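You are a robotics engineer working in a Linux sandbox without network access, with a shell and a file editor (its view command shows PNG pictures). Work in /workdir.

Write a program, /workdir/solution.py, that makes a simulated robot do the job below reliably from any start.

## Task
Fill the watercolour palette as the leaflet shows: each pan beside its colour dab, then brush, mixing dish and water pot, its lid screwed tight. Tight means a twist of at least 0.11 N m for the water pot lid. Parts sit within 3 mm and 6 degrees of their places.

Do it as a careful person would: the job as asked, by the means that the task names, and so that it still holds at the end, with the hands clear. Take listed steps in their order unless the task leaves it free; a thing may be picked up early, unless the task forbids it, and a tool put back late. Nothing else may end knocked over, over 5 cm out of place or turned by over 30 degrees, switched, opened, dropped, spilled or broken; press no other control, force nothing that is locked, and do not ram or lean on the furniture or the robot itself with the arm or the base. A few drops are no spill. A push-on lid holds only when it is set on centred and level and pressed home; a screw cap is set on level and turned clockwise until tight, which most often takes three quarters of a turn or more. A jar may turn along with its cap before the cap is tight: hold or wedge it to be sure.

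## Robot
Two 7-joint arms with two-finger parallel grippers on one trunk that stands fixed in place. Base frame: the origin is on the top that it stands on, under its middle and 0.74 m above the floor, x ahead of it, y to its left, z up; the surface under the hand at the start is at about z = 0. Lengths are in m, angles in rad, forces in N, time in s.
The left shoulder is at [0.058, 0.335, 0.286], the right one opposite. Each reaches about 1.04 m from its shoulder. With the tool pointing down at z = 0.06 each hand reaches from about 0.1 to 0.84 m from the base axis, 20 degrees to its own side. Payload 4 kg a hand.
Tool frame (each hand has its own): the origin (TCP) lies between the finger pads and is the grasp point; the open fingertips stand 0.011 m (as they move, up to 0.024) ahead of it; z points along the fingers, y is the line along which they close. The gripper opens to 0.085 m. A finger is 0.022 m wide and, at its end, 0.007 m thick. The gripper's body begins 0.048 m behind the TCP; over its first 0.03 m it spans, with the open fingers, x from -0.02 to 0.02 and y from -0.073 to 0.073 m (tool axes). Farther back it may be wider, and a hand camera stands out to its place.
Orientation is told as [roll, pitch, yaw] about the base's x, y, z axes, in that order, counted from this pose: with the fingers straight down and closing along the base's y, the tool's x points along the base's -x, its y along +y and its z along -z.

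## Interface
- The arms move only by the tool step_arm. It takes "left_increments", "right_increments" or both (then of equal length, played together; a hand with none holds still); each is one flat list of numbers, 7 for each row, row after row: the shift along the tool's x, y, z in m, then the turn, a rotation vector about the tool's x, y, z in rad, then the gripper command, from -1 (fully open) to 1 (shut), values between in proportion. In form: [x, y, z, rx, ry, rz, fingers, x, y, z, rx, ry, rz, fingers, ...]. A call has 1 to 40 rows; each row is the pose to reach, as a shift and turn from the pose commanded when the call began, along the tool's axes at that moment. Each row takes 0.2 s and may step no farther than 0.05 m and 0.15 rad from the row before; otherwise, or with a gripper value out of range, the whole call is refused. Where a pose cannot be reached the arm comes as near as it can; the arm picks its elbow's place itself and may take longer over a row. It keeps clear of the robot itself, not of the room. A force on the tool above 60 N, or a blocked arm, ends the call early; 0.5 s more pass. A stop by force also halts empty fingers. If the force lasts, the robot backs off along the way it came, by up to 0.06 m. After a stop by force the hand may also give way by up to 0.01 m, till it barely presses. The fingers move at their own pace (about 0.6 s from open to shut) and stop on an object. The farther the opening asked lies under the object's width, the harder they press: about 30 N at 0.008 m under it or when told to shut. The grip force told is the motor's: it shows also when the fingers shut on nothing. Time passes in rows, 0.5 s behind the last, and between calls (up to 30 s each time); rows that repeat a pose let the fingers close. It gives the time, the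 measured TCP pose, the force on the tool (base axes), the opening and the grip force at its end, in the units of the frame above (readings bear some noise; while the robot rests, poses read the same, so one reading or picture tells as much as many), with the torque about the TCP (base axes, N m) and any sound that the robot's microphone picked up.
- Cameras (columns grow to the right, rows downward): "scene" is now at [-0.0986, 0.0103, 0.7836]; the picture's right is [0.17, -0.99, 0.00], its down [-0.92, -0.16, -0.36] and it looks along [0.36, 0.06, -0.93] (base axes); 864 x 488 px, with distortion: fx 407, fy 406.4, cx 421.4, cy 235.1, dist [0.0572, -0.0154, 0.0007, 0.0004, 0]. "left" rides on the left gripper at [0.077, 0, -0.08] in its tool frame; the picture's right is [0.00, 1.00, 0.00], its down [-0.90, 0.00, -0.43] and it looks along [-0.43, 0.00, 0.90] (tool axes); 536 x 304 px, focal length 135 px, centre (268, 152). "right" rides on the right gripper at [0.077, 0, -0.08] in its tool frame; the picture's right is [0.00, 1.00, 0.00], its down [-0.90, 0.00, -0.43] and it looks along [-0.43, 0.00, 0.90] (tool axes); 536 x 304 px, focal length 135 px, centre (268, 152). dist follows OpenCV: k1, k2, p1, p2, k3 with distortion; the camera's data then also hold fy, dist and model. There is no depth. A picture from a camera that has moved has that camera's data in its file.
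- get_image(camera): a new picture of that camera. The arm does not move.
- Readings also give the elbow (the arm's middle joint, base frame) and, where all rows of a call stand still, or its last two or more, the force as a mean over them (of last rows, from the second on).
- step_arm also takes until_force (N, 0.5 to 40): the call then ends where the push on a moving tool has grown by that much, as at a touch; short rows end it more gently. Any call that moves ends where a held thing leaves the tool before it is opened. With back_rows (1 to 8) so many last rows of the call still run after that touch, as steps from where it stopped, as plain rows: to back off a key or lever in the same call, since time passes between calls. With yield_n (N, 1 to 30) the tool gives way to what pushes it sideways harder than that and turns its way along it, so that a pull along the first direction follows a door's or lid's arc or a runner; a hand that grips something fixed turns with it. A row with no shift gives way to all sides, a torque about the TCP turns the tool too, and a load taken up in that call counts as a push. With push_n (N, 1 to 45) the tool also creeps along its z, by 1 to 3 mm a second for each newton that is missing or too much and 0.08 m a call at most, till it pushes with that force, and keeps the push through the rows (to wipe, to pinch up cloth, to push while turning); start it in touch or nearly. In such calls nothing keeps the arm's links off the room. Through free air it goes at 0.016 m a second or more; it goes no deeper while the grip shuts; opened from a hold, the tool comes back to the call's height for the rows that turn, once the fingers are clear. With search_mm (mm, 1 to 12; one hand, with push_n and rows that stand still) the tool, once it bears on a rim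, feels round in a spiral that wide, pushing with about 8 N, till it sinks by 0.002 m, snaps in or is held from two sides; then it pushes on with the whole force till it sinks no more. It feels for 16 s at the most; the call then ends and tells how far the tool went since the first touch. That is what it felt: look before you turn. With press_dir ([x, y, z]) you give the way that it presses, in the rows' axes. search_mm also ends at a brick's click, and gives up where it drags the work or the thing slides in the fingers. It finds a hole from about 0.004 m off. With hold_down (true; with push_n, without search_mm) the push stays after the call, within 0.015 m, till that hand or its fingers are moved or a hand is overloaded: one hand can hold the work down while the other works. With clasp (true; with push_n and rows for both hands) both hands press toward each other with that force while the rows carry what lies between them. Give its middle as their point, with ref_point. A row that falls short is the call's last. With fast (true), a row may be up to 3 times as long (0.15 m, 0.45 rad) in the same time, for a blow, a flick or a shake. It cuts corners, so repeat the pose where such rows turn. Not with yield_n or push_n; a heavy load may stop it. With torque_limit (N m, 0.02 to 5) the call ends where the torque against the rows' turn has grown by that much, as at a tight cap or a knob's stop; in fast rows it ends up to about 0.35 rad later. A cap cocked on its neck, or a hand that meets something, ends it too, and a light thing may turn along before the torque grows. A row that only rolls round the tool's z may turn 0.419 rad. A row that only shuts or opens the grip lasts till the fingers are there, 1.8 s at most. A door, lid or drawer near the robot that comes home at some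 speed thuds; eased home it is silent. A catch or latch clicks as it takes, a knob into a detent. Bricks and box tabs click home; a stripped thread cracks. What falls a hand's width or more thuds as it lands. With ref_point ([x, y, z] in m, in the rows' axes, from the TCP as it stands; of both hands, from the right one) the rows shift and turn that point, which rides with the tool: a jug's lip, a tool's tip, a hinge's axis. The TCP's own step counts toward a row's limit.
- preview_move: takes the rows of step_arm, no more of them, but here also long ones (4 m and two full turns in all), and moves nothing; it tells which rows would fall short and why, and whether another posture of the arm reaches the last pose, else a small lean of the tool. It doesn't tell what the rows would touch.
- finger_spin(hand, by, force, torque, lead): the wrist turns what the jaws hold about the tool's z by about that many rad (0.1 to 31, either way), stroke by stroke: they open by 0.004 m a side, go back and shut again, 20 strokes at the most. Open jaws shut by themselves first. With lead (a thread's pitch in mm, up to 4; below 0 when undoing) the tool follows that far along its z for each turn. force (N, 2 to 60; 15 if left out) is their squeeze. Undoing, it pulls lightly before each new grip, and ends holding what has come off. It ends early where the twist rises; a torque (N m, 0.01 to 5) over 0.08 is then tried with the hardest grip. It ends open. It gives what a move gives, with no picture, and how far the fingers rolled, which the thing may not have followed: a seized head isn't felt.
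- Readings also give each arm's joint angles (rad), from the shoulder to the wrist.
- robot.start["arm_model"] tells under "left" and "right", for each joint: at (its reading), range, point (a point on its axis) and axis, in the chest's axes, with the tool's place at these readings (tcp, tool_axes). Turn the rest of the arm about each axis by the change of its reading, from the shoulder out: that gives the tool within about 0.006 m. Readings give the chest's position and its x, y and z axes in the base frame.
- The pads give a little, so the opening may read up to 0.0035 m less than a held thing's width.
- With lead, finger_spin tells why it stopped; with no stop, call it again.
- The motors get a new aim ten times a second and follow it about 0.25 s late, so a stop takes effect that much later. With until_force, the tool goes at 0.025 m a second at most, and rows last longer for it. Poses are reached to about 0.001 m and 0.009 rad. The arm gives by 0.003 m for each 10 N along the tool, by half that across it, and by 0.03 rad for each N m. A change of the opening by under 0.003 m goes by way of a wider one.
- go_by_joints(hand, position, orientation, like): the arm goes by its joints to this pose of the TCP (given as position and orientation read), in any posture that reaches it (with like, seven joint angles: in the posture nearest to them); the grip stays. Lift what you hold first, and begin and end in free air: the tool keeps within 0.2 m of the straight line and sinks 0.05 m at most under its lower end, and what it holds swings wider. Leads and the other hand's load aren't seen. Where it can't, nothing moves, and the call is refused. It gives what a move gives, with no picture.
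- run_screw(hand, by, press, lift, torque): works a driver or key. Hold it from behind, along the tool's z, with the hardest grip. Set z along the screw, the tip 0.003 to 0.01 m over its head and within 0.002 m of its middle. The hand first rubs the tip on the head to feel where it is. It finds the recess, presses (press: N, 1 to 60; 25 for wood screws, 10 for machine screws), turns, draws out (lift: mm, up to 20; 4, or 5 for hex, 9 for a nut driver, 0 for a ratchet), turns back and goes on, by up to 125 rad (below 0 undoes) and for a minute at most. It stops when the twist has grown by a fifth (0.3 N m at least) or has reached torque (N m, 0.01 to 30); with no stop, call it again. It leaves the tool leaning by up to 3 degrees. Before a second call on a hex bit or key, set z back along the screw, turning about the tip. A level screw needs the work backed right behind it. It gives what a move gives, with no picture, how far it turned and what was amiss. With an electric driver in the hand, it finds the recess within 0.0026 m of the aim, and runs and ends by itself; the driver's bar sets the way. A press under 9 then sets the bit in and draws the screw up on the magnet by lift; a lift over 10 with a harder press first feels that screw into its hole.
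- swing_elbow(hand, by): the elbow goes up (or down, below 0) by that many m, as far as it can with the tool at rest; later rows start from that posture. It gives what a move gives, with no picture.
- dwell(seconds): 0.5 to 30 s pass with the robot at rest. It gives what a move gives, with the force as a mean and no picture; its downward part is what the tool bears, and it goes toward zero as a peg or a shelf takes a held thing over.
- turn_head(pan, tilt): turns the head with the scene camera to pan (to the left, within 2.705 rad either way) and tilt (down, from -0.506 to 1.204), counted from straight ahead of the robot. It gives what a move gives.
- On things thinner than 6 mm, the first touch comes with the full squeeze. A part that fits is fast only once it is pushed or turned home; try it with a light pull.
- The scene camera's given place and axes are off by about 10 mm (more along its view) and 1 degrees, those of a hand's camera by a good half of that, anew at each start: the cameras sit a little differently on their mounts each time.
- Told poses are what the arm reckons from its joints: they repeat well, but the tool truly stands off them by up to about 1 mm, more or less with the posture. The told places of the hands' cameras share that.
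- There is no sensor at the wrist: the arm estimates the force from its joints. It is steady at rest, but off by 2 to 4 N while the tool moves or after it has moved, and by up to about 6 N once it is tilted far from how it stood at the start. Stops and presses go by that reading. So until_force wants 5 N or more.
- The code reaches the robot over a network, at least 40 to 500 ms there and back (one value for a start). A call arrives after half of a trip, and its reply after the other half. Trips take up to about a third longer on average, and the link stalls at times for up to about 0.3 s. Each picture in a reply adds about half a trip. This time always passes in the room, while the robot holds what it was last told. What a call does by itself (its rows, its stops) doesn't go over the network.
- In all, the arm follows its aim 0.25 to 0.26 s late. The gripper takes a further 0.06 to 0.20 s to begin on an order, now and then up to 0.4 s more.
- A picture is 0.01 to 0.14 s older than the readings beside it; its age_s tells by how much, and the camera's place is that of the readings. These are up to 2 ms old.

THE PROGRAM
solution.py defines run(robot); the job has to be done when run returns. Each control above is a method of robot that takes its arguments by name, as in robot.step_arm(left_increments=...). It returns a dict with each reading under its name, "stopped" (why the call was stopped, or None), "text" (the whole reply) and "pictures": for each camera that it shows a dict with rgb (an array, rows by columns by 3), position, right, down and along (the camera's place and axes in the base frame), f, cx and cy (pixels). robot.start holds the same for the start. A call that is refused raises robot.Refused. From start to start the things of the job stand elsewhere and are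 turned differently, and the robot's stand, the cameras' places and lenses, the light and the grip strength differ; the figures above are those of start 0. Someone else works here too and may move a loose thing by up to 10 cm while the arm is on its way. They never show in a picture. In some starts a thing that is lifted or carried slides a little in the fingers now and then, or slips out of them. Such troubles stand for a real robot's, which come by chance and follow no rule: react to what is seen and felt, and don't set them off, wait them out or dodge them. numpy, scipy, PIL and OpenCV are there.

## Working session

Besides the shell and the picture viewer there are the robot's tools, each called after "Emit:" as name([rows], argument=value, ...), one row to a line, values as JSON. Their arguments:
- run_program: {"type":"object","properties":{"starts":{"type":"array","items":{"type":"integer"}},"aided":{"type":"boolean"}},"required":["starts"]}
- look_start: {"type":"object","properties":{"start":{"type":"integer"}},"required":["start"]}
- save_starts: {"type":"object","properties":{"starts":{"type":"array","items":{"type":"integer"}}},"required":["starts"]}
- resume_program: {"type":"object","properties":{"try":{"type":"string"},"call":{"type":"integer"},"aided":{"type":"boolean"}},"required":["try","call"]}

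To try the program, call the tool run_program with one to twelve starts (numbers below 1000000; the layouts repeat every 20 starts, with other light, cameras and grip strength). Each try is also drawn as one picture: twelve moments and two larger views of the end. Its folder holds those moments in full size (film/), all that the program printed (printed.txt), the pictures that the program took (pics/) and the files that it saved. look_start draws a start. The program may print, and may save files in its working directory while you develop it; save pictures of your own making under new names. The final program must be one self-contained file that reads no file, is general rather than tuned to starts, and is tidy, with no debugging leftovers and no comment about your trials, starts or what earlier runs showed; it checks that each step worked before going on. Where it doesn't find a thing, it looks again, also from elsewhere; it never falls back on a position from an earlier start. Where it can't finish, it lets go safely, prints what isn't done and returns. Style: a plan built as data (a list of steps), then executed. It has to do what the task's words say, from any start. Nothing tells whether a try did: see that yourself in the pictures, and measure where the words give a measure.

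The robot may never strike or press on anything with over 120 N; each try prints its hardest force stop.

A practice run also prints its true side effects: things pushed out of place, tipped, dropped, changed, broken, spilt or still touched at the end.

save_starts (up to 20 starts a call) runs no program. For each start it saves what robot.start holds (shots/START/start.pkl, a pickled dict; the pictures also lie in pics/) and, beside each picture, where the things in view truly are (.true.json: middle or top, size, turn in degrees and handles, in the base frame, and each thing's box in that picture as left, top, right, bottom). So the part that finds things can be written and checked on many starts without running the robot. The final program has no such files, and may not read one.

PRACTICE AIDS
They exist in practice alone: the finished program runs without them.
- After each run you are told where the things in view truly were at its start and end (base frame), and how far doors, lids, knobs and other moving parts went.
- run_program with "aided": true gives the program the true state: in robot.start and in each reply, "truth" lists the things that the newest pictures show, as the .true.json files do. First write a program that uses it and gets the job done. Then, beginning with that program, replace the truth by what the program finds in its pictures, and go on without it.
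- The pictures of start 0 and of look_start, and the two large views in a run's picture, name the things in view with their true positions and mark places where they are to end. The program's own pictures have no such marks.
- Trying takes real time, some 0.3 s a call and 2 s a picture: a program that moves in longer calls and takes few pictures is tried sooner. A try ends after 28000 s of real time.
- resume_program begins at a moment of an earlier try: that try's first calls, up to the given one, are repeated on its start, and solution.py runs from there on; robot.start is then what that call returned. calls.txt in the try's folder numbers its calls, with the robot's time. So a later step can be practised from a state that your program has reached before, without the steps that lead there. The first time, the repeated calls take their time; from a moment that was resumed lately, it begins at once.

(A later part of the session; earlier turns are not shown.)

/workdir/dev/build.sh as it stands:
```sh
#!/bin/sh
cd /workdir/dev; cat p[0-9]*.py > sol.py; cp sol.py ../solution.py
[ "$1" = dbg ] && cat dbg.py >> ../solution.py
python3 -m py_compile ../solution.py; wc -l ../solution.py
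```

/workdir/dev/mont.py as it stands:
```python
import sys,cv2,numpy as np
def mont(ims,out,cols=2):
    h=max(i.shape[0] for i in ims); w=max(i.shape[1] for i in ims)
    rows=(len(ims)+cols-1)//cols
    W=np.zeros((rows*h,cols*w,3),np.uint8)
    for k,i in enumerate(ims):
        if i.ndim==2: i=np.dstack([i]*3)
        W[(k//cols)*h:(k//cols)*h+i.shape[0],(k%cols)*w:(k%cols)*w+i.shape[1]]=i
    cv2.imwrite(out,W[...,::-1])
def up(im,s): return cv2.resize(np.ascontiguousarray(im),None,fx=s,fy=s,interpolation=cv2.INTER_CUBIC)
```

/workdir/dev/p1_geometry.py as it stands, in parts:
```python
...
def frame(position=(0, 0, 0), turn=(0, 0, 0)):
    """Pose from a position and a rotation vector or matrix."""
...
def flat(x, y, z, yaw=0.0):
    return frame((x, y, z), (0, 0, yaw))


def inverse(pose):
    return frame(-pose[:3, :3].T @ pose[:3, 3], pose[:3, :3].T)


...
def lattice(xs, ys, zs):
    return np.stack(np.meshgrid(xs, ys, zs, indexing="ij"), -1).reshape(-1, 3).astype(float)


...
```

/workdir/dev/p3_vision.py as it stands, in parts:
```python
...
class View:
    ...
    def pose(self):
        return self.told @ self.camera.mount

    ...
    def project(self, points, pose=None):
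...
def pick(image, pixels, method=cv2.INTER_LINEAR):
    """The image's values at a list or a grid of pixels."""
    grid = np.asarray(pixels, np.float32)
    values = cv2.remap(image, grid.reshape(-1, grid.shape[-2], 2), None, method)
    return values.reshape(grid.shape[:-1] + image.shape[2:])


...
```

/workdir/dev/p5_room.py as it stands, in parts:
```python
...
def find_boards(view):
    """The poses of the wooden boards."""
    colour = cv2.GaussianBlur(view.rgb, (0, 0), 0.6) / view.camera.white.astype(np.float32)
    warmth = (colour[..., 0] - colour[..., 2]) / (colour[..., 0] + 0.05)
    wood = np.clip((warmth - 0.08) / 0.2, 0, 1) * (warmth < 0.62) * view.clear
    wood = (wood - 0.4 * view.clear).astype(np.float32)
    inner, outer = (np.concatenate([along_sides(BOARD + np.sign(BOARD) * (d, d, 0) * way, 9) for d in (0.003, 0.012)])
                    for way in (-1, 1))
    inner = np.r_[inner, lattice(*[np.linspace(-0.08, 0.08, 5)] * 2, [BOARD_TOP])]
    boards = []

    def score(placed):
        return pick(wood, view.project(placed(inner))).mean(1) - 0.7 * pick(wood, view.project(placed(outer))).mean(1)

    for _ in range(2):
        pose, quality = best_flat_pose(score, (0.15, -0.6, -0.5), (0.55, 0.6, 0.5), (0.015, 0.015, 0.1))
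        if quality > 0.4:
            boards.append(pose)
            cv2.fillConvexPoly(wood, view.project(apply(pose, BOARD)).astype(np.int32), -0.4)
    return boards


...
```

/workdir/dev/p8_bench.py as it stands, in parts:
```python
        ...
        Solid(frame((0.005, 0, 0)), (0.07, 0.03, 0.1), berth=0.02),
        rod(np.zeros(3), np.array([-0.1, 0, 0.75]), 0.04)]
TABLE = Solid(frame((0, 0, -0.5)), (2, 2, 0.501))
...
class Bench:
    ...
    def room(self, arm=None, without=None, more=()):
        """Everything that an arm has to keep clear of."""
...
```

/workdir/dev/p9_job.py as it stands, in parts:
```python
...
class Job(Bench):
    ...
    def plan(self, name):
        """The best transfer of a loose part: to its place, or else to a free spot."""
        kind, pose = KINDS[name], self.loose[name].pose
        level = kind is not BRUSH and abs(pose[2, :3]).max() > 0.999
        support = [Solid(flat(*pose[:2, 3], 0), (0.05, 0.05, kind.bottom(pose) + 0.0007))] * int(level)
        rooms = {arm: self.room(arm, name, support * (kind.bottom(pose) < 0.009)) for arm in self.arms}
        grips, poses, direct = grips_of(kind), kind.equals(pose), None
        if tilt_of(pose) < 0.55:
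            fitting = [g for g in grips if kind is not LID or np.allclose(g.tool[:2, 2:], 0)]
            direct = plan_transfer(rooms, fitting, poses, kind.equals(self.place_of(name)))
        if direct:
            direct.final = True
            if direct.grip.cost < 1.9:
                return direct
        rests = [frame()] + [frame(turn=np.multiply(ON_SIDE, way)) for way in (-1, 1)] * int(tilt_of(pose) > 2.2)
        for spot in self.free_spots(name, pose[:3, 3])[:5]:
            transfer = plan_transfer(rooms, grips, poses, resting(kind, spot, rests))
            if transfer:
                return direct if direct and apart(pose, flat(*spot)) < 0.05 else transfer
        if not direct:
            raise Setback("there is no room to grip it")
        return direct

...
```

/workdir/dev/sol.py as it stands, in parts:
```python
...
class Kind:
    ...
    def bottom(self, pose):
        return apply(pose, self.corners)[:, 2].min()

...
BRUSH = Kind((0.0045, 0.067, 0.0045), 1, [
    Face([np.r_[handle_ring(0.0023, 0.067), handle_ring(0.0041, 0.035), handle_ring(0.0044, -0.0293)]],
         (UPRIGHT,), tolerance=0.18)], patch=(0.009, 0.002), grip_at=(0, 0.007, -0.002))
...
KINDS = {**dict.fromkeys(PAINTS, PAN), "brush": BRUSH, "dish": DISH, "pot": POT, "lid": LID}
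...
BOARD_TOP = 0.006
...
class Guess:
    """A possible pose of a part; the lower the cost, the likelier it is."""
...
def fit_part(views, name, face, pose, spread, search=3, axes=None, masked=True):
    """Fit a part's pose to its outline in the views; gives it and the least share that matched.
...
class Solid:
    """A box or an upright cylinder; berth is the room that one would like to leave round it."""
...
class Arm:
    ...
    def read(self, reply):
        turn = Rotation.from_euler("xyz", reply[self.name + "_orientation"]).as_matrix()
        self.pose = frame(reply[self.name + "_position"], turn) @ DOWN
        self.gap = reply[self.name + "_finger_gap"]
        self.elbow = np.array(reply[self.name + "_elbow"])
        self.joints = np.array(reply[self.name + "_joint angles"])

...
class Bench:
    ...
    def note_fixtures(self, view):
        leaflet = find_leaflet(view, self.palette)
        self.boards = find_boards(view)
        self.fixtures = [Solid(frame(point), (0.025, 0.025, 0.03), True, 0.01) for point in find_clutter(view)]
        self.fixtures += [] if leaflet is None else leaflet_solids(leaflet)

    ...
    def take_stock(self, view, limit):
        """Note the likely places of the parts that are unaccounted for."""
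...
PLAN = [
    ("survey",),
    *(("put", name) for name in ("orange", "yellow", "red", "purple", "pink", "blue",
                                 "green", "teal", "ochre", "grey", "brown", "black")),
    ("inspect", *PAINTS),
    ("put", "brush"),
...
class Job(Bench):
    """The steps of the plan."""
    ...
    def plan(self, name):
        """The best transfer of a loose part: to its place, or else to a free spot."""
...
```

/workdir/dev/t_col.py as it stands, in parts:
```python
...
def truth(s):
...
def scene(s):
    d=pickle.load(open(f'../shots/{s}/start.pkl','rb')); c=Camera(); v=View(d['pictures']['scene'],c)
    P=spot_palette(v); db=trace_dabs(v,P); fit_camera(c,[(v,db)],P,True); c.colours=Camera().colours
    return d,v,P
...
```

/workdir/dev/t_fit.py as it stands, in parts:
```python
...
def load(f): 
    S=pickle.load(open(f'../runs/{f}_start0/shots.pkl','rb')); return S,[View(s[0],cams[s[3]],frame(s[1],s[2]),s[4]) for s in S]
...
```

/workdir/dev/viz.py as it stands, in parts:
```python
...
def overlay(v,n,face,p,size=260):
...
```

```bash
cd /workdir/dev && cat > t_hand.py <<'EOF'
from t_fit import *; from viz import overlay
D=[('green',1,[0.418, 0.234, 0.013],-33),('green',2,[0.277,0.121,0.043],90),('yellow',5,[0.427, 0.336, 0.013],-93),('yellow',6,[0.339, 0.145, 0.043],-89),('grey',9,[0.343, 0.38, 0.013],81),('grey',10,[0.277, 0.053, 0.043],90),('black',13,[0.399, 0.426, 0.013],-72),('black',14,[0.278, 0.028, 0.043],-89),
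('brush',17,[0.413, -0.235, 0.018],-90),('brush',18,[0.31, 0.078, 0.047],-90),('dish',21,[0.367, -0.3, 0.014],0),('dish',22,[0.28, -0.026, 0.044],0),('pot',25,[0.333, -0.15, 0.024],0),('pot',26,[0.343, -0.027, 0.053],0),('lid',28,[.333,-.222,.012],0),('lid',29,[0.342, -0.026, 0.07],0)]
ims=[]
for n,i,c,yaw in D:
    v=V5[i]; p=flat(*c,np.radians(yaw+90)); h=inverse(v.tool)@p; f=KINDS[n].faces[0]
    print(n,'true',h[:3,3]*1000,end=' ')
    for masked in (False,True):
      for dz in (0.0006,0.004):
        q,m=fit_part([v],n,f,v.tool@frame((.002,0,0))@h,np.array([0.003,0.0004,dz,.02,.04,.02]),4,v.tool[:3,:3],masked=masked)
        print(((inverse(v.tool)@q)[:3,3]-h[:3,3])*1000,round(m,2),end=' | ')
        if not masked and dz<.001: ims.append(overlay(v,n,f,q))
    print()
mont(ims,'../pics/a.png',6)
EOF
python3 t_hand.py
```

```text
green true [-1.  -0.2 22.1] [1.  0.  0.1] 0.51 | [-0.1 -0.   1.3] 0.57 | [ 0.7 -0.1  0. ] 0.42 | [ 0.4 -0.1  0.2] 0.44 | 
green true [-0.6  0.5 22.6] [ 0.3 -0.3  0. ] 0.61 | [ 0.1 -0.3  0.3] 0.63 | [ 0.4 -0.5 -0.1] 0.39 | [ 1.3 -0.5 -1.1] 0.38 | 
yellow true [ 0.8  0.  21.3] [0.6 0.  0.4] 0.81 | [-1.8 -0.2  3. ] 0.91 | [ 0.7 -0.2  0.2] 0.75 | [-1.4 -0.2  2.6] 0.86 | 
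yellow true [ 1.2 -0.4 21.4] [-0.  -0.   0.3] 0.74 | [-2.6 -0.1  3.1] 0.74 | [-0.  -0.2  0.1] 0.63 | [-1.6 -0.2  2.1] 0.66 | 
grey true [ 0.6 -0.5 22.6] [0.2 0.6 0.1] 0.88 | [0.1 0.6 0.2] 0.88 | [ 0.2  0.5 -0.1] 0.82 | [ 0.9  0.5 -0.7] 0.82 | 
grey true [ 0.4 -0.1 22.6] [ 0.5  0.2 -0.1] 0.85 | [ 0.7  0.2 -0.3] 0.85 | [ 0.4  0.2 -0. ] 0.83 | [ 0.6  0.2 -0.2] 0.83 | 
black true [ 0.7 -0.4 21.6] [ 0.6  0.1 -0.2] 0.85 | [ 1.8  0.3 -1.5] 0.82 | [ 0.6  0.3 -0.1] 0.75 | [ 1.6  0.3 -1.2] 0.71 | 
black true [ 0.8 -0.3 22.2] [ 0.4  0.  -0.2] 0.85 | [ 1.3  0.1 -1.5] 0.86 | [-0.   0.2 -0.1] 0.83 | [ 1.   0.1 -1.3] 0.74 | 
brush true [-4.5 -0.3 20.3] [ 0.3  0.5 -0.1] 0.67 | [ 0.6  0.5 -0.9] 0.73 | [ 0.3  0.8 -0.1] 0.76 | [ 0.5  0.8 -0.7] 0.76 | 
brush true [-4.5  0.5 19.8] [ 0.5 -0.1 -0.1] 0.74 | [ 0.6 -0.1 -0.3] 0.69 | [ 0.4  0.2 -0. ] 0.78 | [ 0.5  0.2 -0.3] 0.81 | 
dish true [ 0.8  0.3 20.6] [ 0.5  0.1 -0.2] 0.83 | [ 0.8  0.1 -0.6] 0.82 | [ 0.5  0.1 -0.2] 0.88 | [ 0.9  0.1 -0.6] 0.86 | 
dish true [ 0.6  0.5 21.3] [ 0.2 -0.  -0.3] 0.9 | [ 0.6 -0.1 -0.8] 0.91 | [ 0.3 -0.  -0.3] 0.93 | [ 1.  -0.1 -1.2] 0.93 | 
pot true [-0.2  0.1 18.5] [0.4 0.2 0.6] 0.77 | [-0.4  0.2  1.6] 0.75 | [0.3 0.2 0.6] 0.7 | [-1.   0.1  2. ] 0.7 | 
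pot true [ 0.7  0.7 19. ] [-0.7 -0.3  0.4] 0.86 | [-1.2 -0.3  1. ] 0.85 | [-0.8 -0.2  0.5] 0.72 | [-2.  -0.1  1.8] 0.75 | 
lid true [-0.8  0.7 20.3] [ 0.4 -0.3  0. ] 0.85 | [ 0.4 -0.3  0.1] 0.84 | [ 0.4 -0.3  0.1] 0.87 | [ 0.1 -0.3  0.5] 0.89 | 
lid true [-0.6  0.6 20.2] [ 0.7 -0.2 -0. ] 0.81 | [ 0.9 -0.2 -0.2] 0.78 | [ 0.5 -0.2  0.1] 0.84 | [ 0.3 -0.2  0.4] 0.84 | 
```

View /workdir/pics/a.png

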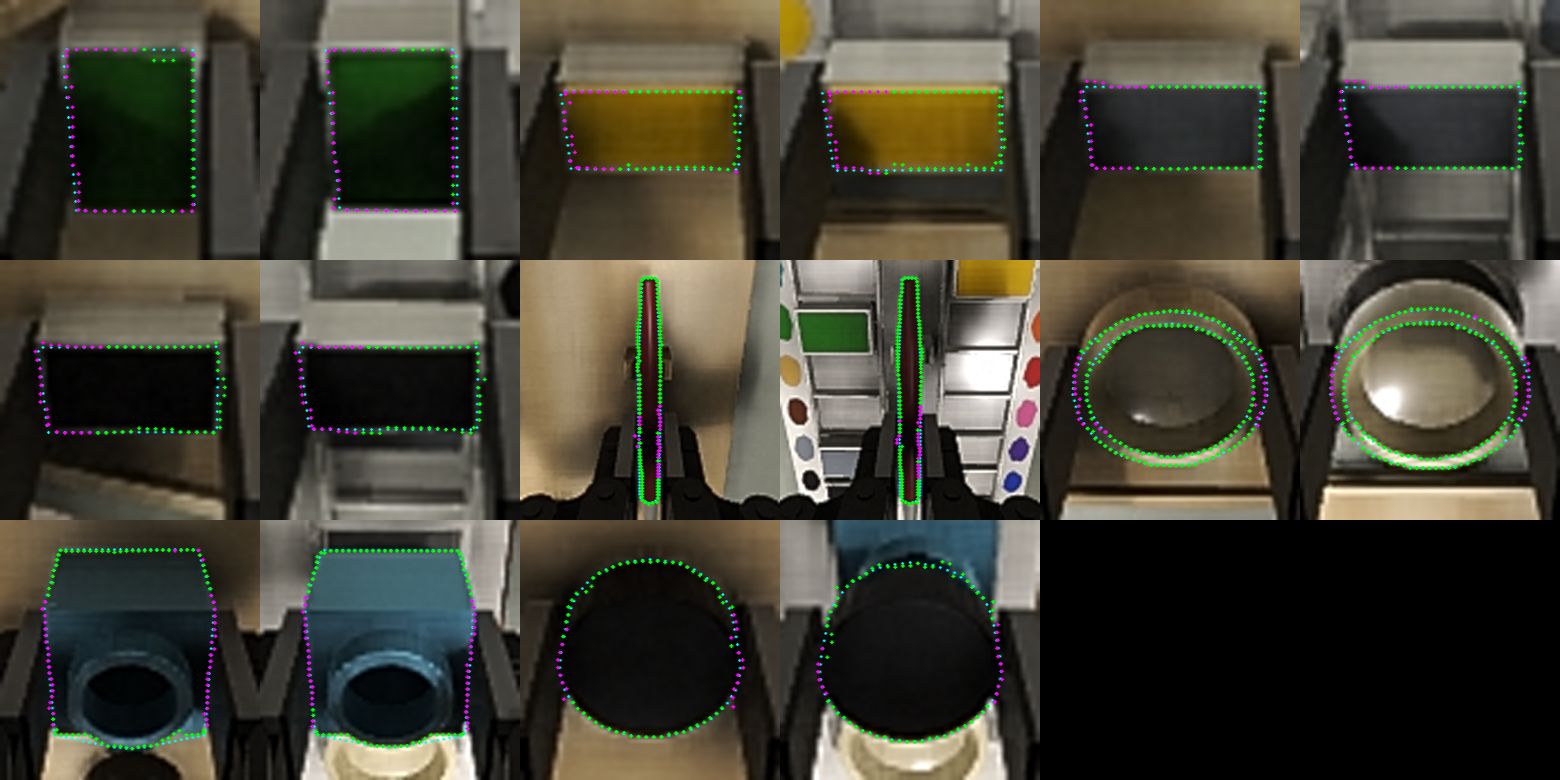

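```bash
cd /workdir/dev && cat > t_board.py <<'EOF'
from t_col import *
SC={s:scene(s) for s in range(20)}; pickle.dump(SC,open('scenes.pkl','wb'))
ims=[]
for s in (0,4,15,12,9,18):
    d,v,P=SC[s]
    colour = cv2.GaussianBlur(v.rgb, (0, 0), 0.6) / v.camera.white.astype(np.float32)
    warmth = (colour[..., 0] - colour[..., 2]) / (colour[..., 0] + 0.05)
    g=lattice(np.linspace(.05,.45,30),np.linspace(-.45,.45,60),[0]); w=pick(warmth,v.project(g))
    print(s,v.camera.white,np.percentile(w,[10,25,40,50,60,70,80,90]))
    ims.append(cv2.applyColorMap(np.clip(warmth*400+40,0,255).astype(np.uint8),cv2.COLORMAP_JET)[:360,200:720,::-1])
mont(ims,'../pics/a.png',3)
EOF
python3 t_board.py
```

```text
0 [213.09 201.95 193.27] [-0.05 -0.04 -0.03 -0.02 -0.01  0.11  0.18  0.23]
4 [236.04 233.98 229.21] [-0.06 -0.05 -0.04 -0.03 -0.02  0.1   0.15  0.21]
15 [203.25 202.77 193.77] [-0.06 -0.05 -0.05 -0.04 -0.03  0.06  0.19  0.27]
12 [247.66 242.13 226.42] [0.03 0.05 0.06 0.07 0.13 0.23 0.27 0.31]
9 [164.25 170.06 164.62] [0.01 0.02 0.03 0.04 0.05 0.19 0.26 0.34]
18 [240.31 242.37 233.98] [-0.04 -0.03 -0.03 -0.02 -0.    0.13  0.17  0.2 ]
```

View /workdir/pics/a.png

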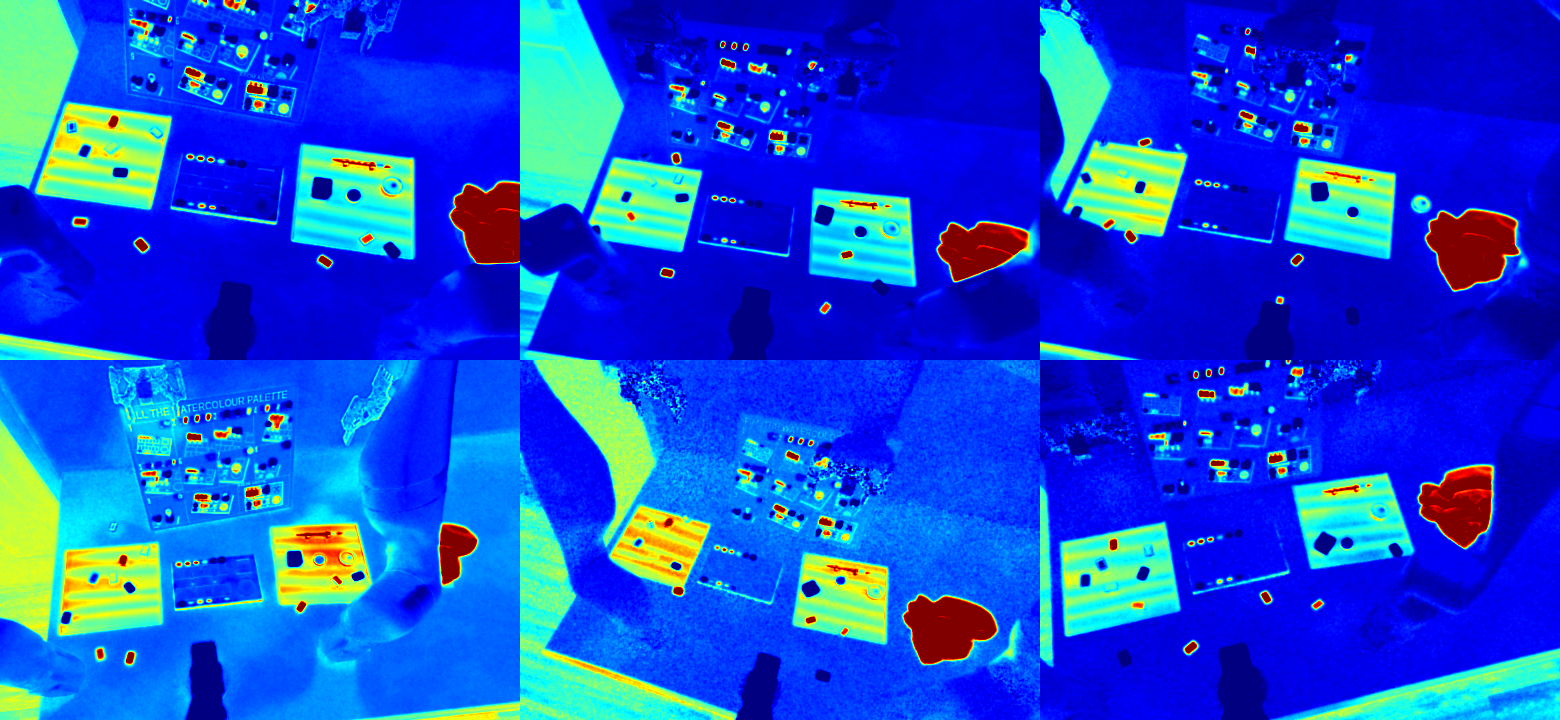

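```bash
cd /workdir/dev && python3 - <<'EOF'
s=open('p5_room.py').read()
s=s.replace('''    wood = np.clip((warmth - 0.08) / 0.2, 0, 1) * (warmth < 0.62) * view.clear
''','''    table = lattice(np.linspace(0.05, 0.45, 30), np.linspace(-0.45, 0.45, 60), [0])
    warmth -= np.percentile(pick(warmth, view.project(table)), 30)
    wood = np.clip((warmth - 0.05) / 0.1, 0, 1) * (warmth < 0.6) * view.clear
''')
open('p5_room.py','w').write(s)
EOF
cat > t_plan.py <<'EOF'
from t_col import *; import sys
SC=pickle.load(open('scenes.pkl','rb'))
class R: pass
def tp(n,t): return flat(*t['centre'],np.radians(t['yaw']+90))
def bench(s):
    d,v,P=SC[s]; r=R(); r.start=d; j=Job(r); j.palette=P; j.head=v.camera; j.note_fixtures(v); return j,v
if __name__=='__main__':
  for s in map(int,sys.argv[1:]):
    j,v=bench(s)
    try: T=truth(s)
    except AssertionError: print(s,'no truth'); continue
    t=time.time(); j.take_stock(v,8)
    print('START',s,len(j.boards),'stock %.1fs'%(time.time()-t),' '.join('%s:%.1f/%s'%(n,g.cost,'%.0f'%(1000*np.linalg.norm(g.pose[:2,3]-T[n]['centre'][:2])) if n in T else '?') for n,g in j.loose.items()),'MISSING',[n for n in KINDS if n not in j.loose])
    for a in j.arms: a.aim=a.pose=a.home; a.elbow=a.shoulder+[0,0.1*a.side,.4]
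    j.loose={n:Guess(n,KINDS[n].faces[0],tp(n,t),0) for n,t in T.items()}
    out=[]
    for st in PLAN:
        if st[0]!='put': continue
        n=st[1]
        for k in range(3):
            if n not in j.loose: break
            t=time.time()
            try: tr=j.plan(n)
            except Setback as e: out.append(f'{n} FAIL {j.loose[n].pose[:2,3]}'); break
            lean=np.degrees(np.arccos(min(1,-tr.pick.tool[2,2])))
            if lean>1 or not tr.final or time.time()-t>1 or tr.cost>2: out.append('%s@%s %s w%.0f lean%.0f play%.0f c%.1f/%.1f %s %.1fs'%(n,j.loose[n].pose[:2,3],tr.arm.name[0],tr.grip.width*1000,lean,(tr.pick.opening-tr.grip.width)*1000,tr.grip.cost,tr.cost,'' if tr.final else 'STAGE',time.time()-t))
            for a in j.arms: a.aim=a.home
            tr.arm.aim=tr.place.tool; j.arm=tr.arm
            if tr.final: break
            j.loose[n].pose=tr.place.tool@inverse(tr.grip.tool)
        j.loose.pop(n,None); j.placed.add(n)
    print('   '+'\n   '.join(out))
EOF
./build.sh; python3 t_plan.py 0 1 2 3 4 5 6 7 8 9 > /tmp/a.txt 2>&1 & python3 t_plan.py 10 11 12 13 14 15 16 17 18 19 > /tmp/b.txt 2>&1; wait; cat /tmp/a.txt /tmp/b.txt
```

```text
1644 ../solution.py
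START 0 2 stock 5.7s  MISSING ['yellow', 'orange', 'red', 'pink', 'purple', 'blue', 'teal', 'green', 'ochre', 'brown', 'grey', 'black', 'brush', 'dish', 'pot', 'lid']
Traceback (most recent call last):
  File "/workdir/dev/t_plan.py", line 23, in <module>
    try: tr=j.plan(n)
            ~~~~~~^^^
  File "/workdir/dev/sol.py", line 1443, in plan
    rooms = {arm: self.room(arm, name, support * (kind.bottom(pose) < 0.009)) for arm in self.arms}
                                       ~~~~~~~~^~~~~~~~~~~~~~~~~~~~~~~~~~~~~
TypeError: can't multiply sequence by non-int of type 'numpy.bool'
START 10 2 stock 9.1s grey:2.0/7 purple:2.8/10 black:4.4/14 pink:6.3/272 MISSING ['yellow', 'orange', 'red', 'blue', 'teal', 'green', 'ochre', 'brown', 'brush', 'dish', 'pot', 'lid']
Traceback (most recent call last):
  File "/workdir/dev/t_plan.py", line 23, in <module>
    try: tr=j.plan(n)
            ~~~~~~^^^
  File "/workdir/dev/sol.py", line 1443, in plan
    rooms = {arm: self.room(arm, name, support * (kind.bottom(pose) < 0.009)) for arm in self.arms}
                                       ~~~~~~~~^~~~~~~~~~~~~~~~~~~~~~~~~~~~~
TypeError: can't multiply sequence by non-int of type 'numpy.bool'
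```

```bash
cd /workdir/dev && python3 - <<'EOF'
s=open('p8_bench.py').read()
s=s.replace("np.array([-0.1, 0, 0.75]), 0.04)","np.array([-0.09, 0, 0.5]), 0.035)")
open('p8_bench.py','w').write(s)
s=open('p9_job.py').read()
s=s.replace('''        level = kind is not BRUSH and abs(pose[2, :3]).max() > 0.999
        support = [Solid(flat(*pose[:2, 3], 0), (0.05, 0.05, kind.bottom(pose) + 0.0007))] * int(level)
        rooms = {arm: self.room(arm, name, support * (kind.bottom(pose) < 0.009)) for arm in self.arms}
''','''        support = Solid(flat(*pose[:2, 3], 0), (0.05, 0.05, min(kind.bottom(pose), BOARD_TOP)))
        rooms = {arm: self.room(arm, name, [support]) for arm in self.arms}
''')
open('p9_job.py','w').write(s)
EOF
./build.sh; export OMP_NUM_THREADS=1 OPENBLAS_NUM_THREADS=1; python3 t_plan.py 0 1 2 3 4 5 6 7 8 9 > /tmp/a.txt 2>&1 & python3 t_plan.py 10 11 12 13 14 15 16 17 18 19 > /tmp/b.txt 2>&1; wait; cat /tmp/a.txt /tmp/b.txt
```

```text
1643 ../solution.py
START 0 2 stock 7.9s grey:1.0/19 ochre:1.4/13 black:1.5/21 teal:1.6/15 pink:1.9/17 green:2.0/18 orange:2.1/9 yellow:2.1/19 lid:2.4/18 blue:2.5/17 dish:2.7/21 brown:2.7/16 pot:3.0/17 brush:4.0/22 red:4.5/12 purple:7.1/? MISSING []
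   teal@[0.3  0.29] l w30 lean15 play14 c1.3/1.9  0.5s
   ochre@[0.18 0.34] r w30 lean0 play14 c0.8/3.7  0.9s
START 1 2 stock 6.5s grey:1.2/23 purple:1.3/19 lid:1.4/20 dish:1.5/22 teal:1.5/22 pink:1.6/22 pot:1.9/20 ochre:2.0/17 blue:2.0/25 black:2.1/25 orange:2.2/20 green:2.5/24 brown:2.6/21 yellow:2.8/26 red:2.9/20 brush:3.0/22 MISSING []
   red@[ 0.17 -0.25] l w30 lean0 play14 c0.8/2.0  0.3s
   purple@[0.07 0.23] l w19 lean30 play14 c1.5/2.8 STAGE 2.2s
   blue@[ 0.38 -0.5 ] r w30 lean15 play14 c1.8/4.0 STAGE 4.5s
   brown@[ 0.23 -0.34] l w30 lean0 play14 c0.6/2.7  0.5s
START 2 2 stock 8.1s purple:1.4/15 grey:1.5/15 pink:1.7/16 teal:2.0/15 blue:2.1/15 pot:2.3/13 yellow:2.4/14 dish:2.4/14 brown:2.6/15 lid:2.7/13 orange:2.9/17 green:3.0/15 ochre:3.3/15 brush:3.3/8 red:3.7/13 black:4.1/22 MISSING []
   orange@[0.2  0.33] r w19 lean0 play14 c1.0/2.6  0.4s
   purple@[0.28 0.39] l w19 lean15 play14 c1.3/2.1  0.3s
   blue@[ 0.13 -0.28] l w30 lean30 play14 c1.5/3.6 STAGE 3.6s
   green@[0.46 0.27] l w19 lean0 play14 c1.6/3.1  1.5s
   ochre@[0.25 0.32] r w30 lean0 play14 c1.1/2.5  0.5s
START 3 2 stock 7.6s purple:1.0/2 pink:1.2/4 lid:1.7/4 dish:1.8/4 ochre:2.0/4 blue:2.1/4 brown:2.1/4 teal:2.1/2 orange:2.2/2 green:2.4/2 grey:2.4/4 pot:2.7/4 yellow:2.8/6 brush:3.1/9 red:3.6/3 black:7.9/350 MISSING []
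   purple@[0.23 0.32] r w19 lean0 play14 c0.6/2.2  0.3s
   blue@[ 0.26 -0.36] r w30 lean15 play14 c1.3/2.3  0.6s
   dish@[ 0.31 -0.34] r w44 lean0 play14 c0.7/1.5  1.2s
START 4 2 stock 6.7s teal:1.1/16 grey:1.3/16 green:1.6/17 blue:1.6/14 pink:1.9/17 dish:2.0/15 lid:2.3/15 brown:2.5/15 black:2.7/12 yellow:2.7/12 pot:3.0/15 ochre:3.2/15 orange:3.4/13 brush:3.8/18 red:4.9/15 purple:7.4/286 MISSING []
   orange@[0.1  0.22] r w30 lean15 play14 c1.0/2.7 STAGE 2.5s
   purple@[0.17 0.42] l w19 lean30 play14 c1.5/2.5 STAGE 1.3s
   blue@[ 0.15 -0.29] l w19 lean15 play14 c1.8/3.7 STAGE 4.7s
   ochre@[0.23 0.35] r w30 lean0 play14 c1.1/2.3  0.5s
   grey@[0.28 0.38] l w19 lean15 play14 c1.3/2.1  0.4s
   brown@[ 0.08 -0.16] l w30 lean0 play14 c1.1/2.2  0.8s
   dish@[ 0.3  -0.31] r w44 lean15 play14 c1.2/1.8  1.8s
START 5 2 stock 5.1s black:1.3/16 pink:1.7/11 green:1.8/14 dish:1.8/19 teal:2.1/9 blue:2.1/10 brown:2.2/13 orange:2.3/6 lid:2.3/13 yellow:2.4/16 brush:3.0/14 pot:3.1/10 ochre:3.3/9 red:3.6/10 grey:3.9/298 purple:6.8/? MISSING []
   pink@[0.3 0.4] l w30 lean15 play14 c1.4/2.3  0.4s
   blue@[ 0.08 -0.11] l w30 lean0 play14 c0.8/2.1  0.4s
   green@[0.44 0.36] l w19 lean15 play14 c1.3/2.1  0.4s
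   teal@[0.27 0.32] r w30 lean15 play14 c1.3/2.4  0.4s
   ochre@[0.25 0.38] r w30 lean15 play14 c1.6/2.7  0.6s
START 6 2 stock 4.5s pink:1.3/7 yellow:1.7/7 dish:1.7/37 blue:1.9/34 green:2.1/10 orange:2.3/14 teal:2.5/10 pot:2.6/22 brown:2.6/27 black:2.8/5 lid:2.8/27 red:3.4/24 grey:3.7/261 brush:3.7/22 ochre:4.3/? purple:7.6/? MISSING []
   orange@[0.16 0.29] r w30 lean0 play14 c0.8/4.0  0.6s
   red@[ 0.18 -0.02] l w30 lean0 play14 c1.2/2.2  0.9s
   blue@[ 0.27 -0.29] l w30 lean0 play14 c0.6/2.6  0.8s
   green@[0.39 0.31] l w19 lean15 play14 c1.3/1.9  0.6s
   teal@[0.32 0.31] l w30 lean15 play14 c1.3/2.3  0.7s
   brown@[ 0.18 -0.12] l w30 lean0 play14 c1.4/3.2  1.3s
START 7 2 stock 7.9s dish:1.3/13 pink:1.8/10 green:1.9/7 blue:1.9/16 lid:2.0/11 grey:2.0/16 purple:2.0/16 teal:2.4/5 brown:2.5/4 pot:2.5/9 yellow:2.7/10 ochre:3.1/13 orange:3.2/12 red:3.6/9 brush:3.6/18 black:3.8/13 MISSING []
   purple@[0.1  0.22] r w19 lean15 play14 c1.4/3.2  1.2s
   brown@[ 0.18 -0.24] l w30 lean0 play14 c0.6/2.0  0.6s
START 8 2 stock 8.6s purple:1.3/7 grey:1.4/9 pink:2.0/8 green:2.2/13 dish:2.3/3 lid:2.3/3 teal:2.4/6 orange:2.6/6 pot:2.7/2 blue:3.0/5 ochre:3.1/10 black:3.4/13 yellow:3.5/8 brush:4.1/6 brown:4.2/8 red:4.3/3 MISSING []
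   orange@[0.22 0.28] r w19 lean0 play14 c0.8/2.0  0.3s
   purple@[0.26 0.38] l w19 lean15 play14 c1.3/2.3  0.6s
   pink@[0.33 0.33] l w30 lean0 play14 c0.6/2.1  0.6s
   blue@[ 0.12 -0.2 ] l w30 lean15 play14 c1.3/2.1  0.9s
   ochre@[0.25 0.33] r w30 lean0 play14 c1.1/2.5  0.5s
START 9 2 stock 7.1s pink:1.4/8 dish:1.5/11 lid:1.7/8 black:2.2/7 grey:2.3/322 green:2.7/7 blue:2.9/10 brown:3.0/8 yellow:3.0/8 pot:3.1/7 orange:3.2/11 teal:3.4/7 red:4.0/8 ochre:4.2/583 brush:4.8/3 purple:7.8/? MISSING []
   orange@[0.2 0.3] r w30 lean0 play14 c0.8/3.3  0.9s
   pink@[0.28 0.42] l w30 lean15 play14 c1.4/2.5  0.5s
   green@[0.44 0.38] l w19 lean15 play14 c1.3/2.0  0.5s
   teal@[0.27 0.34] l w30 lean15 play14 c1.3/2.1  0.4s
   ochre@[0.16 0.5 ] l w30 lean15 play14 c1.6/2.6  0.5s
START 10 2 stock 6.1s pink:1.5/6 dish:1.5/8 blue:1.7/6 green:1.8/6 grey:2.0/7 teal:2.3/6 yellow:2.4/6 lid:2.4/7 ochre:2.4/7 orange:2.6/8 purple:2.8/10 pot:2.9/7 brown:2.9/7 red:3.1/6 brush:3.4/12 black:4.4/14 MISSING []
   orange@[0.13 0.24] r w19 lean0 play14 c1.1/2.8  0.9s
   purple@[0.28 0.47] l w19 lean15 play14 c1.5/2.3  0.3s
   pink@[0.33 0.29] l w30 lean0 play14 c0.6/2.0  0.4s
   blue@[ 0.15 -0.35] l w19 lean30 play14 c1.5/2.8 STAGE 3.4s
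   blue@[ 0.14 -0.22] l w30 lean0 play14 c0.8/2.0  0.5s
   dish@[ 0.26 -0.3 ] r w44 lean15 play14 c1.2/1.9  1.6s
START 11 2 stock 6.6s blue:1.3/21 dish:1.5/27 brown:1.7/22 ochre:2.0/23 pink:2.0/22 yellow:2.2/22 orange:2.2/18 green:2.2/22 black:2.2/24 lid:2.3/20 teal:2.4/21 grey:2.9/312 red:3.0/19 purple:3.2/21 brush:3.2/18 pot:3.4/20 MISSING []
   orange@[0.16 0.26] r w19 lean0 play14 c0.8/2.9  0.8s
   yellow@[0.34 0.39] l w30 lean15 play14 c1.3/2.3  0.6s
   purple@[0.04 0.45] l w30 lean30 play14 c1.5/2.9 STAGE 1.2s
   pink@[0.28 0.36] r w30 lean15 play14 c1.4/2.8  0.8s
   blue@[ 0.05 -0.21] l w30 lean0 play14 c1.1/3.6  1.7s
   green@[0.33 0.28] l w19 lean15 play14 c1.3/2.0  0.5s
   teal@[0.26 0.28] r w30 lean0 play14 c0.8/2.2  0.4s
   ochre@[0.15 0.3 ] r w19 lean15 play14 c1.1/1.8 STAGE 2.9s
   ochre@[0.14 0.2 ] r w30 lean15 play14 c1.6/2.1  1.2s
   grey@[0.23 0.41] l w19 lean15 play14 c1.4/2.6  0.5s
   brown@[ 0.23 -0.21] l w30 lean15 play14 c1.4/2.6  1.1s
START 12 2 stock 6.7s dish:1.4/14 green:1.5/16 pink:1.6/16 ochre:1.7/13 brown:1.8/14 lid:2.0/14 grey:2.0/244 purple:2.2/17 teal:2.3/16 yellow:2.9/17 pot:2.9/15 red:3.2/14 brush:3.6/16 orange:3.9/13 black:3.9/9 blue:7.2/484 MISSING []
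   red@[ 0.16 -0.26] l w30 lean0 play14 c1.1/3.2  1.2s
   purple@[0.2  0.33] r w19 lean0 play14 c0.6/2.5  0.3s
   blue@[ 0.23 -0.43] r w30 lean15 play14 c1.3/2.4  0.4s
   ochre@[0.1  0.25] r w30 lean30 play14 c1.9/3.2 STAGE 3.4s
   brown@[ 0.22 -0.37] l w30 lean15 play14 c0.9/2.5 STAGE 1.2s
   dish@[ 0.28 -0.41] r w44 lean15 play14 c1.2/1.8  2.7s
START 13 2 stock 8.0s grey:1.4/16 purple:1.4/12 pink:1.5/16 dish:1.6/32 teal:1.6/18 yellow:1.7/18 lid:1.8/30 pot:2.2/28 blue:2.3/34 orange:2.5/12 brown:2.6/27 ochre:2.7/11 black:2.7/22 brush:3.6/35 red:3.6/26 green:3.7/20 MISSING []
   red@[ 0.18 -0.27] l w30 lean0 play14 c1.1/2.5  0.6s
   purple@[0.17 0.27] r w19 lean0 play14 c0.6/2.5  0.4s
   brown@[ 0.23 -0.32] l w30 lean0 play14 c0.6/2.8  0.6s
   black@[0.53 0.26] l w30 lean0 play14 c0.8/2.8  1.0s
   dish@[ 0.26 -0.41] r w44 lean15 play14 c1.2/1.8  3.2s
START 14 2 stock 7.3s purple:1.2/9 pink:1.3/14 grey:1.3/14 blue:1.9/32 teal:2.0/14 green:2.0/17 lid:2.1/26 pot:2.2/24 orange:2.4/13 dish:2.6/29 brown:2.7/25 ochre:3.3/304 black:3.5/17 red:4.3/24 brush:4.3/26 yellow:7.1/323 MISSING []
   purple@[0.27 0.43] l w19 lean15 play14 c1.3/2.1  0.3s
   blue@[ 0.35 -0.41] r w30 lean15 play9 c1.6/4.1  2.9s
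   ochre@[0.2  0.29] r w30 lean0 play14 c0.8/2.5  0.5s
   grey@[0.34 0.38] l w30 lean0 play14 c0.6/2.3  0.6s
   brown@[ 0.17 -0.28] l w30 lean0 play5 c0.6/3.0  0.9s
START 15 2 stock 7.2s pink:1.7/10 lid:1.9/10 pot:2.0/10 dish:2.2/14 blue:2.3/13 teal:2.6/11 ochre:2.7/254 green:3.3/9 grey:3.4/315 black:3.5/12 orange:3.7/8 red:4.3/10 brush:4.6/12 purple:7.4/274 MISSING ['yellow', 'brown']
   orange@[0.2  0.36] r w19 lean0 play14 c0.6/2.7  0.3s
   purple@[0.23 0.51] l w19 lean15 play14 c1.3/2.0  0.3s
   blue@[ 0.1  -0.17] l w30 lean0 play14 c1.1/2.3  0.7s
   green@[0.47 0.33] l w19 lean15 play14 c1.3/2.0  0.6s
   teal@[0.33 0.39] l w30 lean15 play14 c1.3/2.3  0.7s
   ochre@[0.21 0.42] l w30 lean15 play14 c1.6/2.8  0.4s
   brown@[ 0.1  -0.01] l w19 lean0 play14 c0.3/1.3 STAGE 4.5s
   brown@[0.14 0.  ] l w19 lean0 play14 c0.3/0.3 STAGE 4.2s
   brown@[0.14 0.  ] l w19 lean0 play14 c0.3/0.3 STAGE 3.9s
START 16 2 stock 7.1s pink:1.3/4 ochre:2.0/1 dish:2.2/8 brown:2.4/8 lid:2.7/9 grey:2.8/2 orange:2.9/5 blue:3.0/7 green:3.1/2 purple:3.1/4 teal:3.5/3 yellow:3.6/5 brush:3.7/16 pot:3.9/9 red:4.0/4 black:6.6/232 MISSING []
   red@[ 0.17 -0.26] l w30 lean0 play14 c0.8/2.5  0.6s
   purple@[0.27 0.38] l w19 lean15 play14 c1.3/2.2  0.4s
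   blue FAIL [ 0.28 -0.46]
START 17 2 stock 6.6s grey:1.4/18 teal:1.4/19 lid:1.6/18 purple:1.6/18 pink:1.6/17 orange:2.1/18 pot:2.2/19 dish:2.2/17 brush:2.2/25 red:2.2/16 ochre:2.4/21 brown:2.4/15 yellow:2.5/18 green:4.0/18 black:4.2/112 blue:7.1/? MISSING []
   purple@[0.25 0.3 ] l w19 lean15 play14 c1.3/2.2  0.4s
   pink@[0.33 0.23] l w30 lean0 play14 c0.6/2.2  0.7s
   brown@[ 0.2  -0.27] l w30 lean0 play14 c0.6/2.2  0.6s
START 18 2 stock 6.0s black:1.2/10 grey:1.4/12 purple:1.8/10 green:2.0/10 teal:2.1/10 brown:2.2/11 pink:2.3/11 dish:2.3/11 yellow:2.6/11 blue:3.0/8 lid:3.0/8 ochre:3.1/11 red:3.5/15 pot:3.6/8 brush:3.6/4 orange:4.7/10 MISSING []
   orange@[0.12 0.09] r w19 lean0 play14 c0.6/2.0  0.3s
   purple@[0.13 0.23] r w19 lean0 play9 c0.6/2.8  0.5s
   blue@[ 0.23 -0.42] r w30 lean15 play14 c1.3/2.7  0.4s
START 19 2 stock 6.2s grey:1.3/18 dish:1.7/17 purple:1.8/18 lid:1.9/17 blue:2.1/19 pink:2.3/17 ochre:2.4/16 brown:2.5/19 teal:2.5/16 orange:2.5/17 brush:3.1/12 yellow:3.3/17 red:3.4/16 pot:3.7/16 black:4.6/19 green:5.0/18 MISSING []
   purple@[0.18 0.37] r w19 lean0 play14 c1.0/3.4  0.4s
   blue@[ 0.2  -0.36] l w19 lean0 play14 c1.2/3.7 STAGE 2.1s
   blue@[ 0.35 -0.25] r w19 lean0 play14 c1.2/2.6 STAGE 2.6s
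   blue@[ 0.35 -0.25] r w19 lean0 play14 c1.2/2.2 STAGE 2.8s
   ochre@[0.25 0.33] r w30 lean0 play14 c1.1/2.5  0.4s
```

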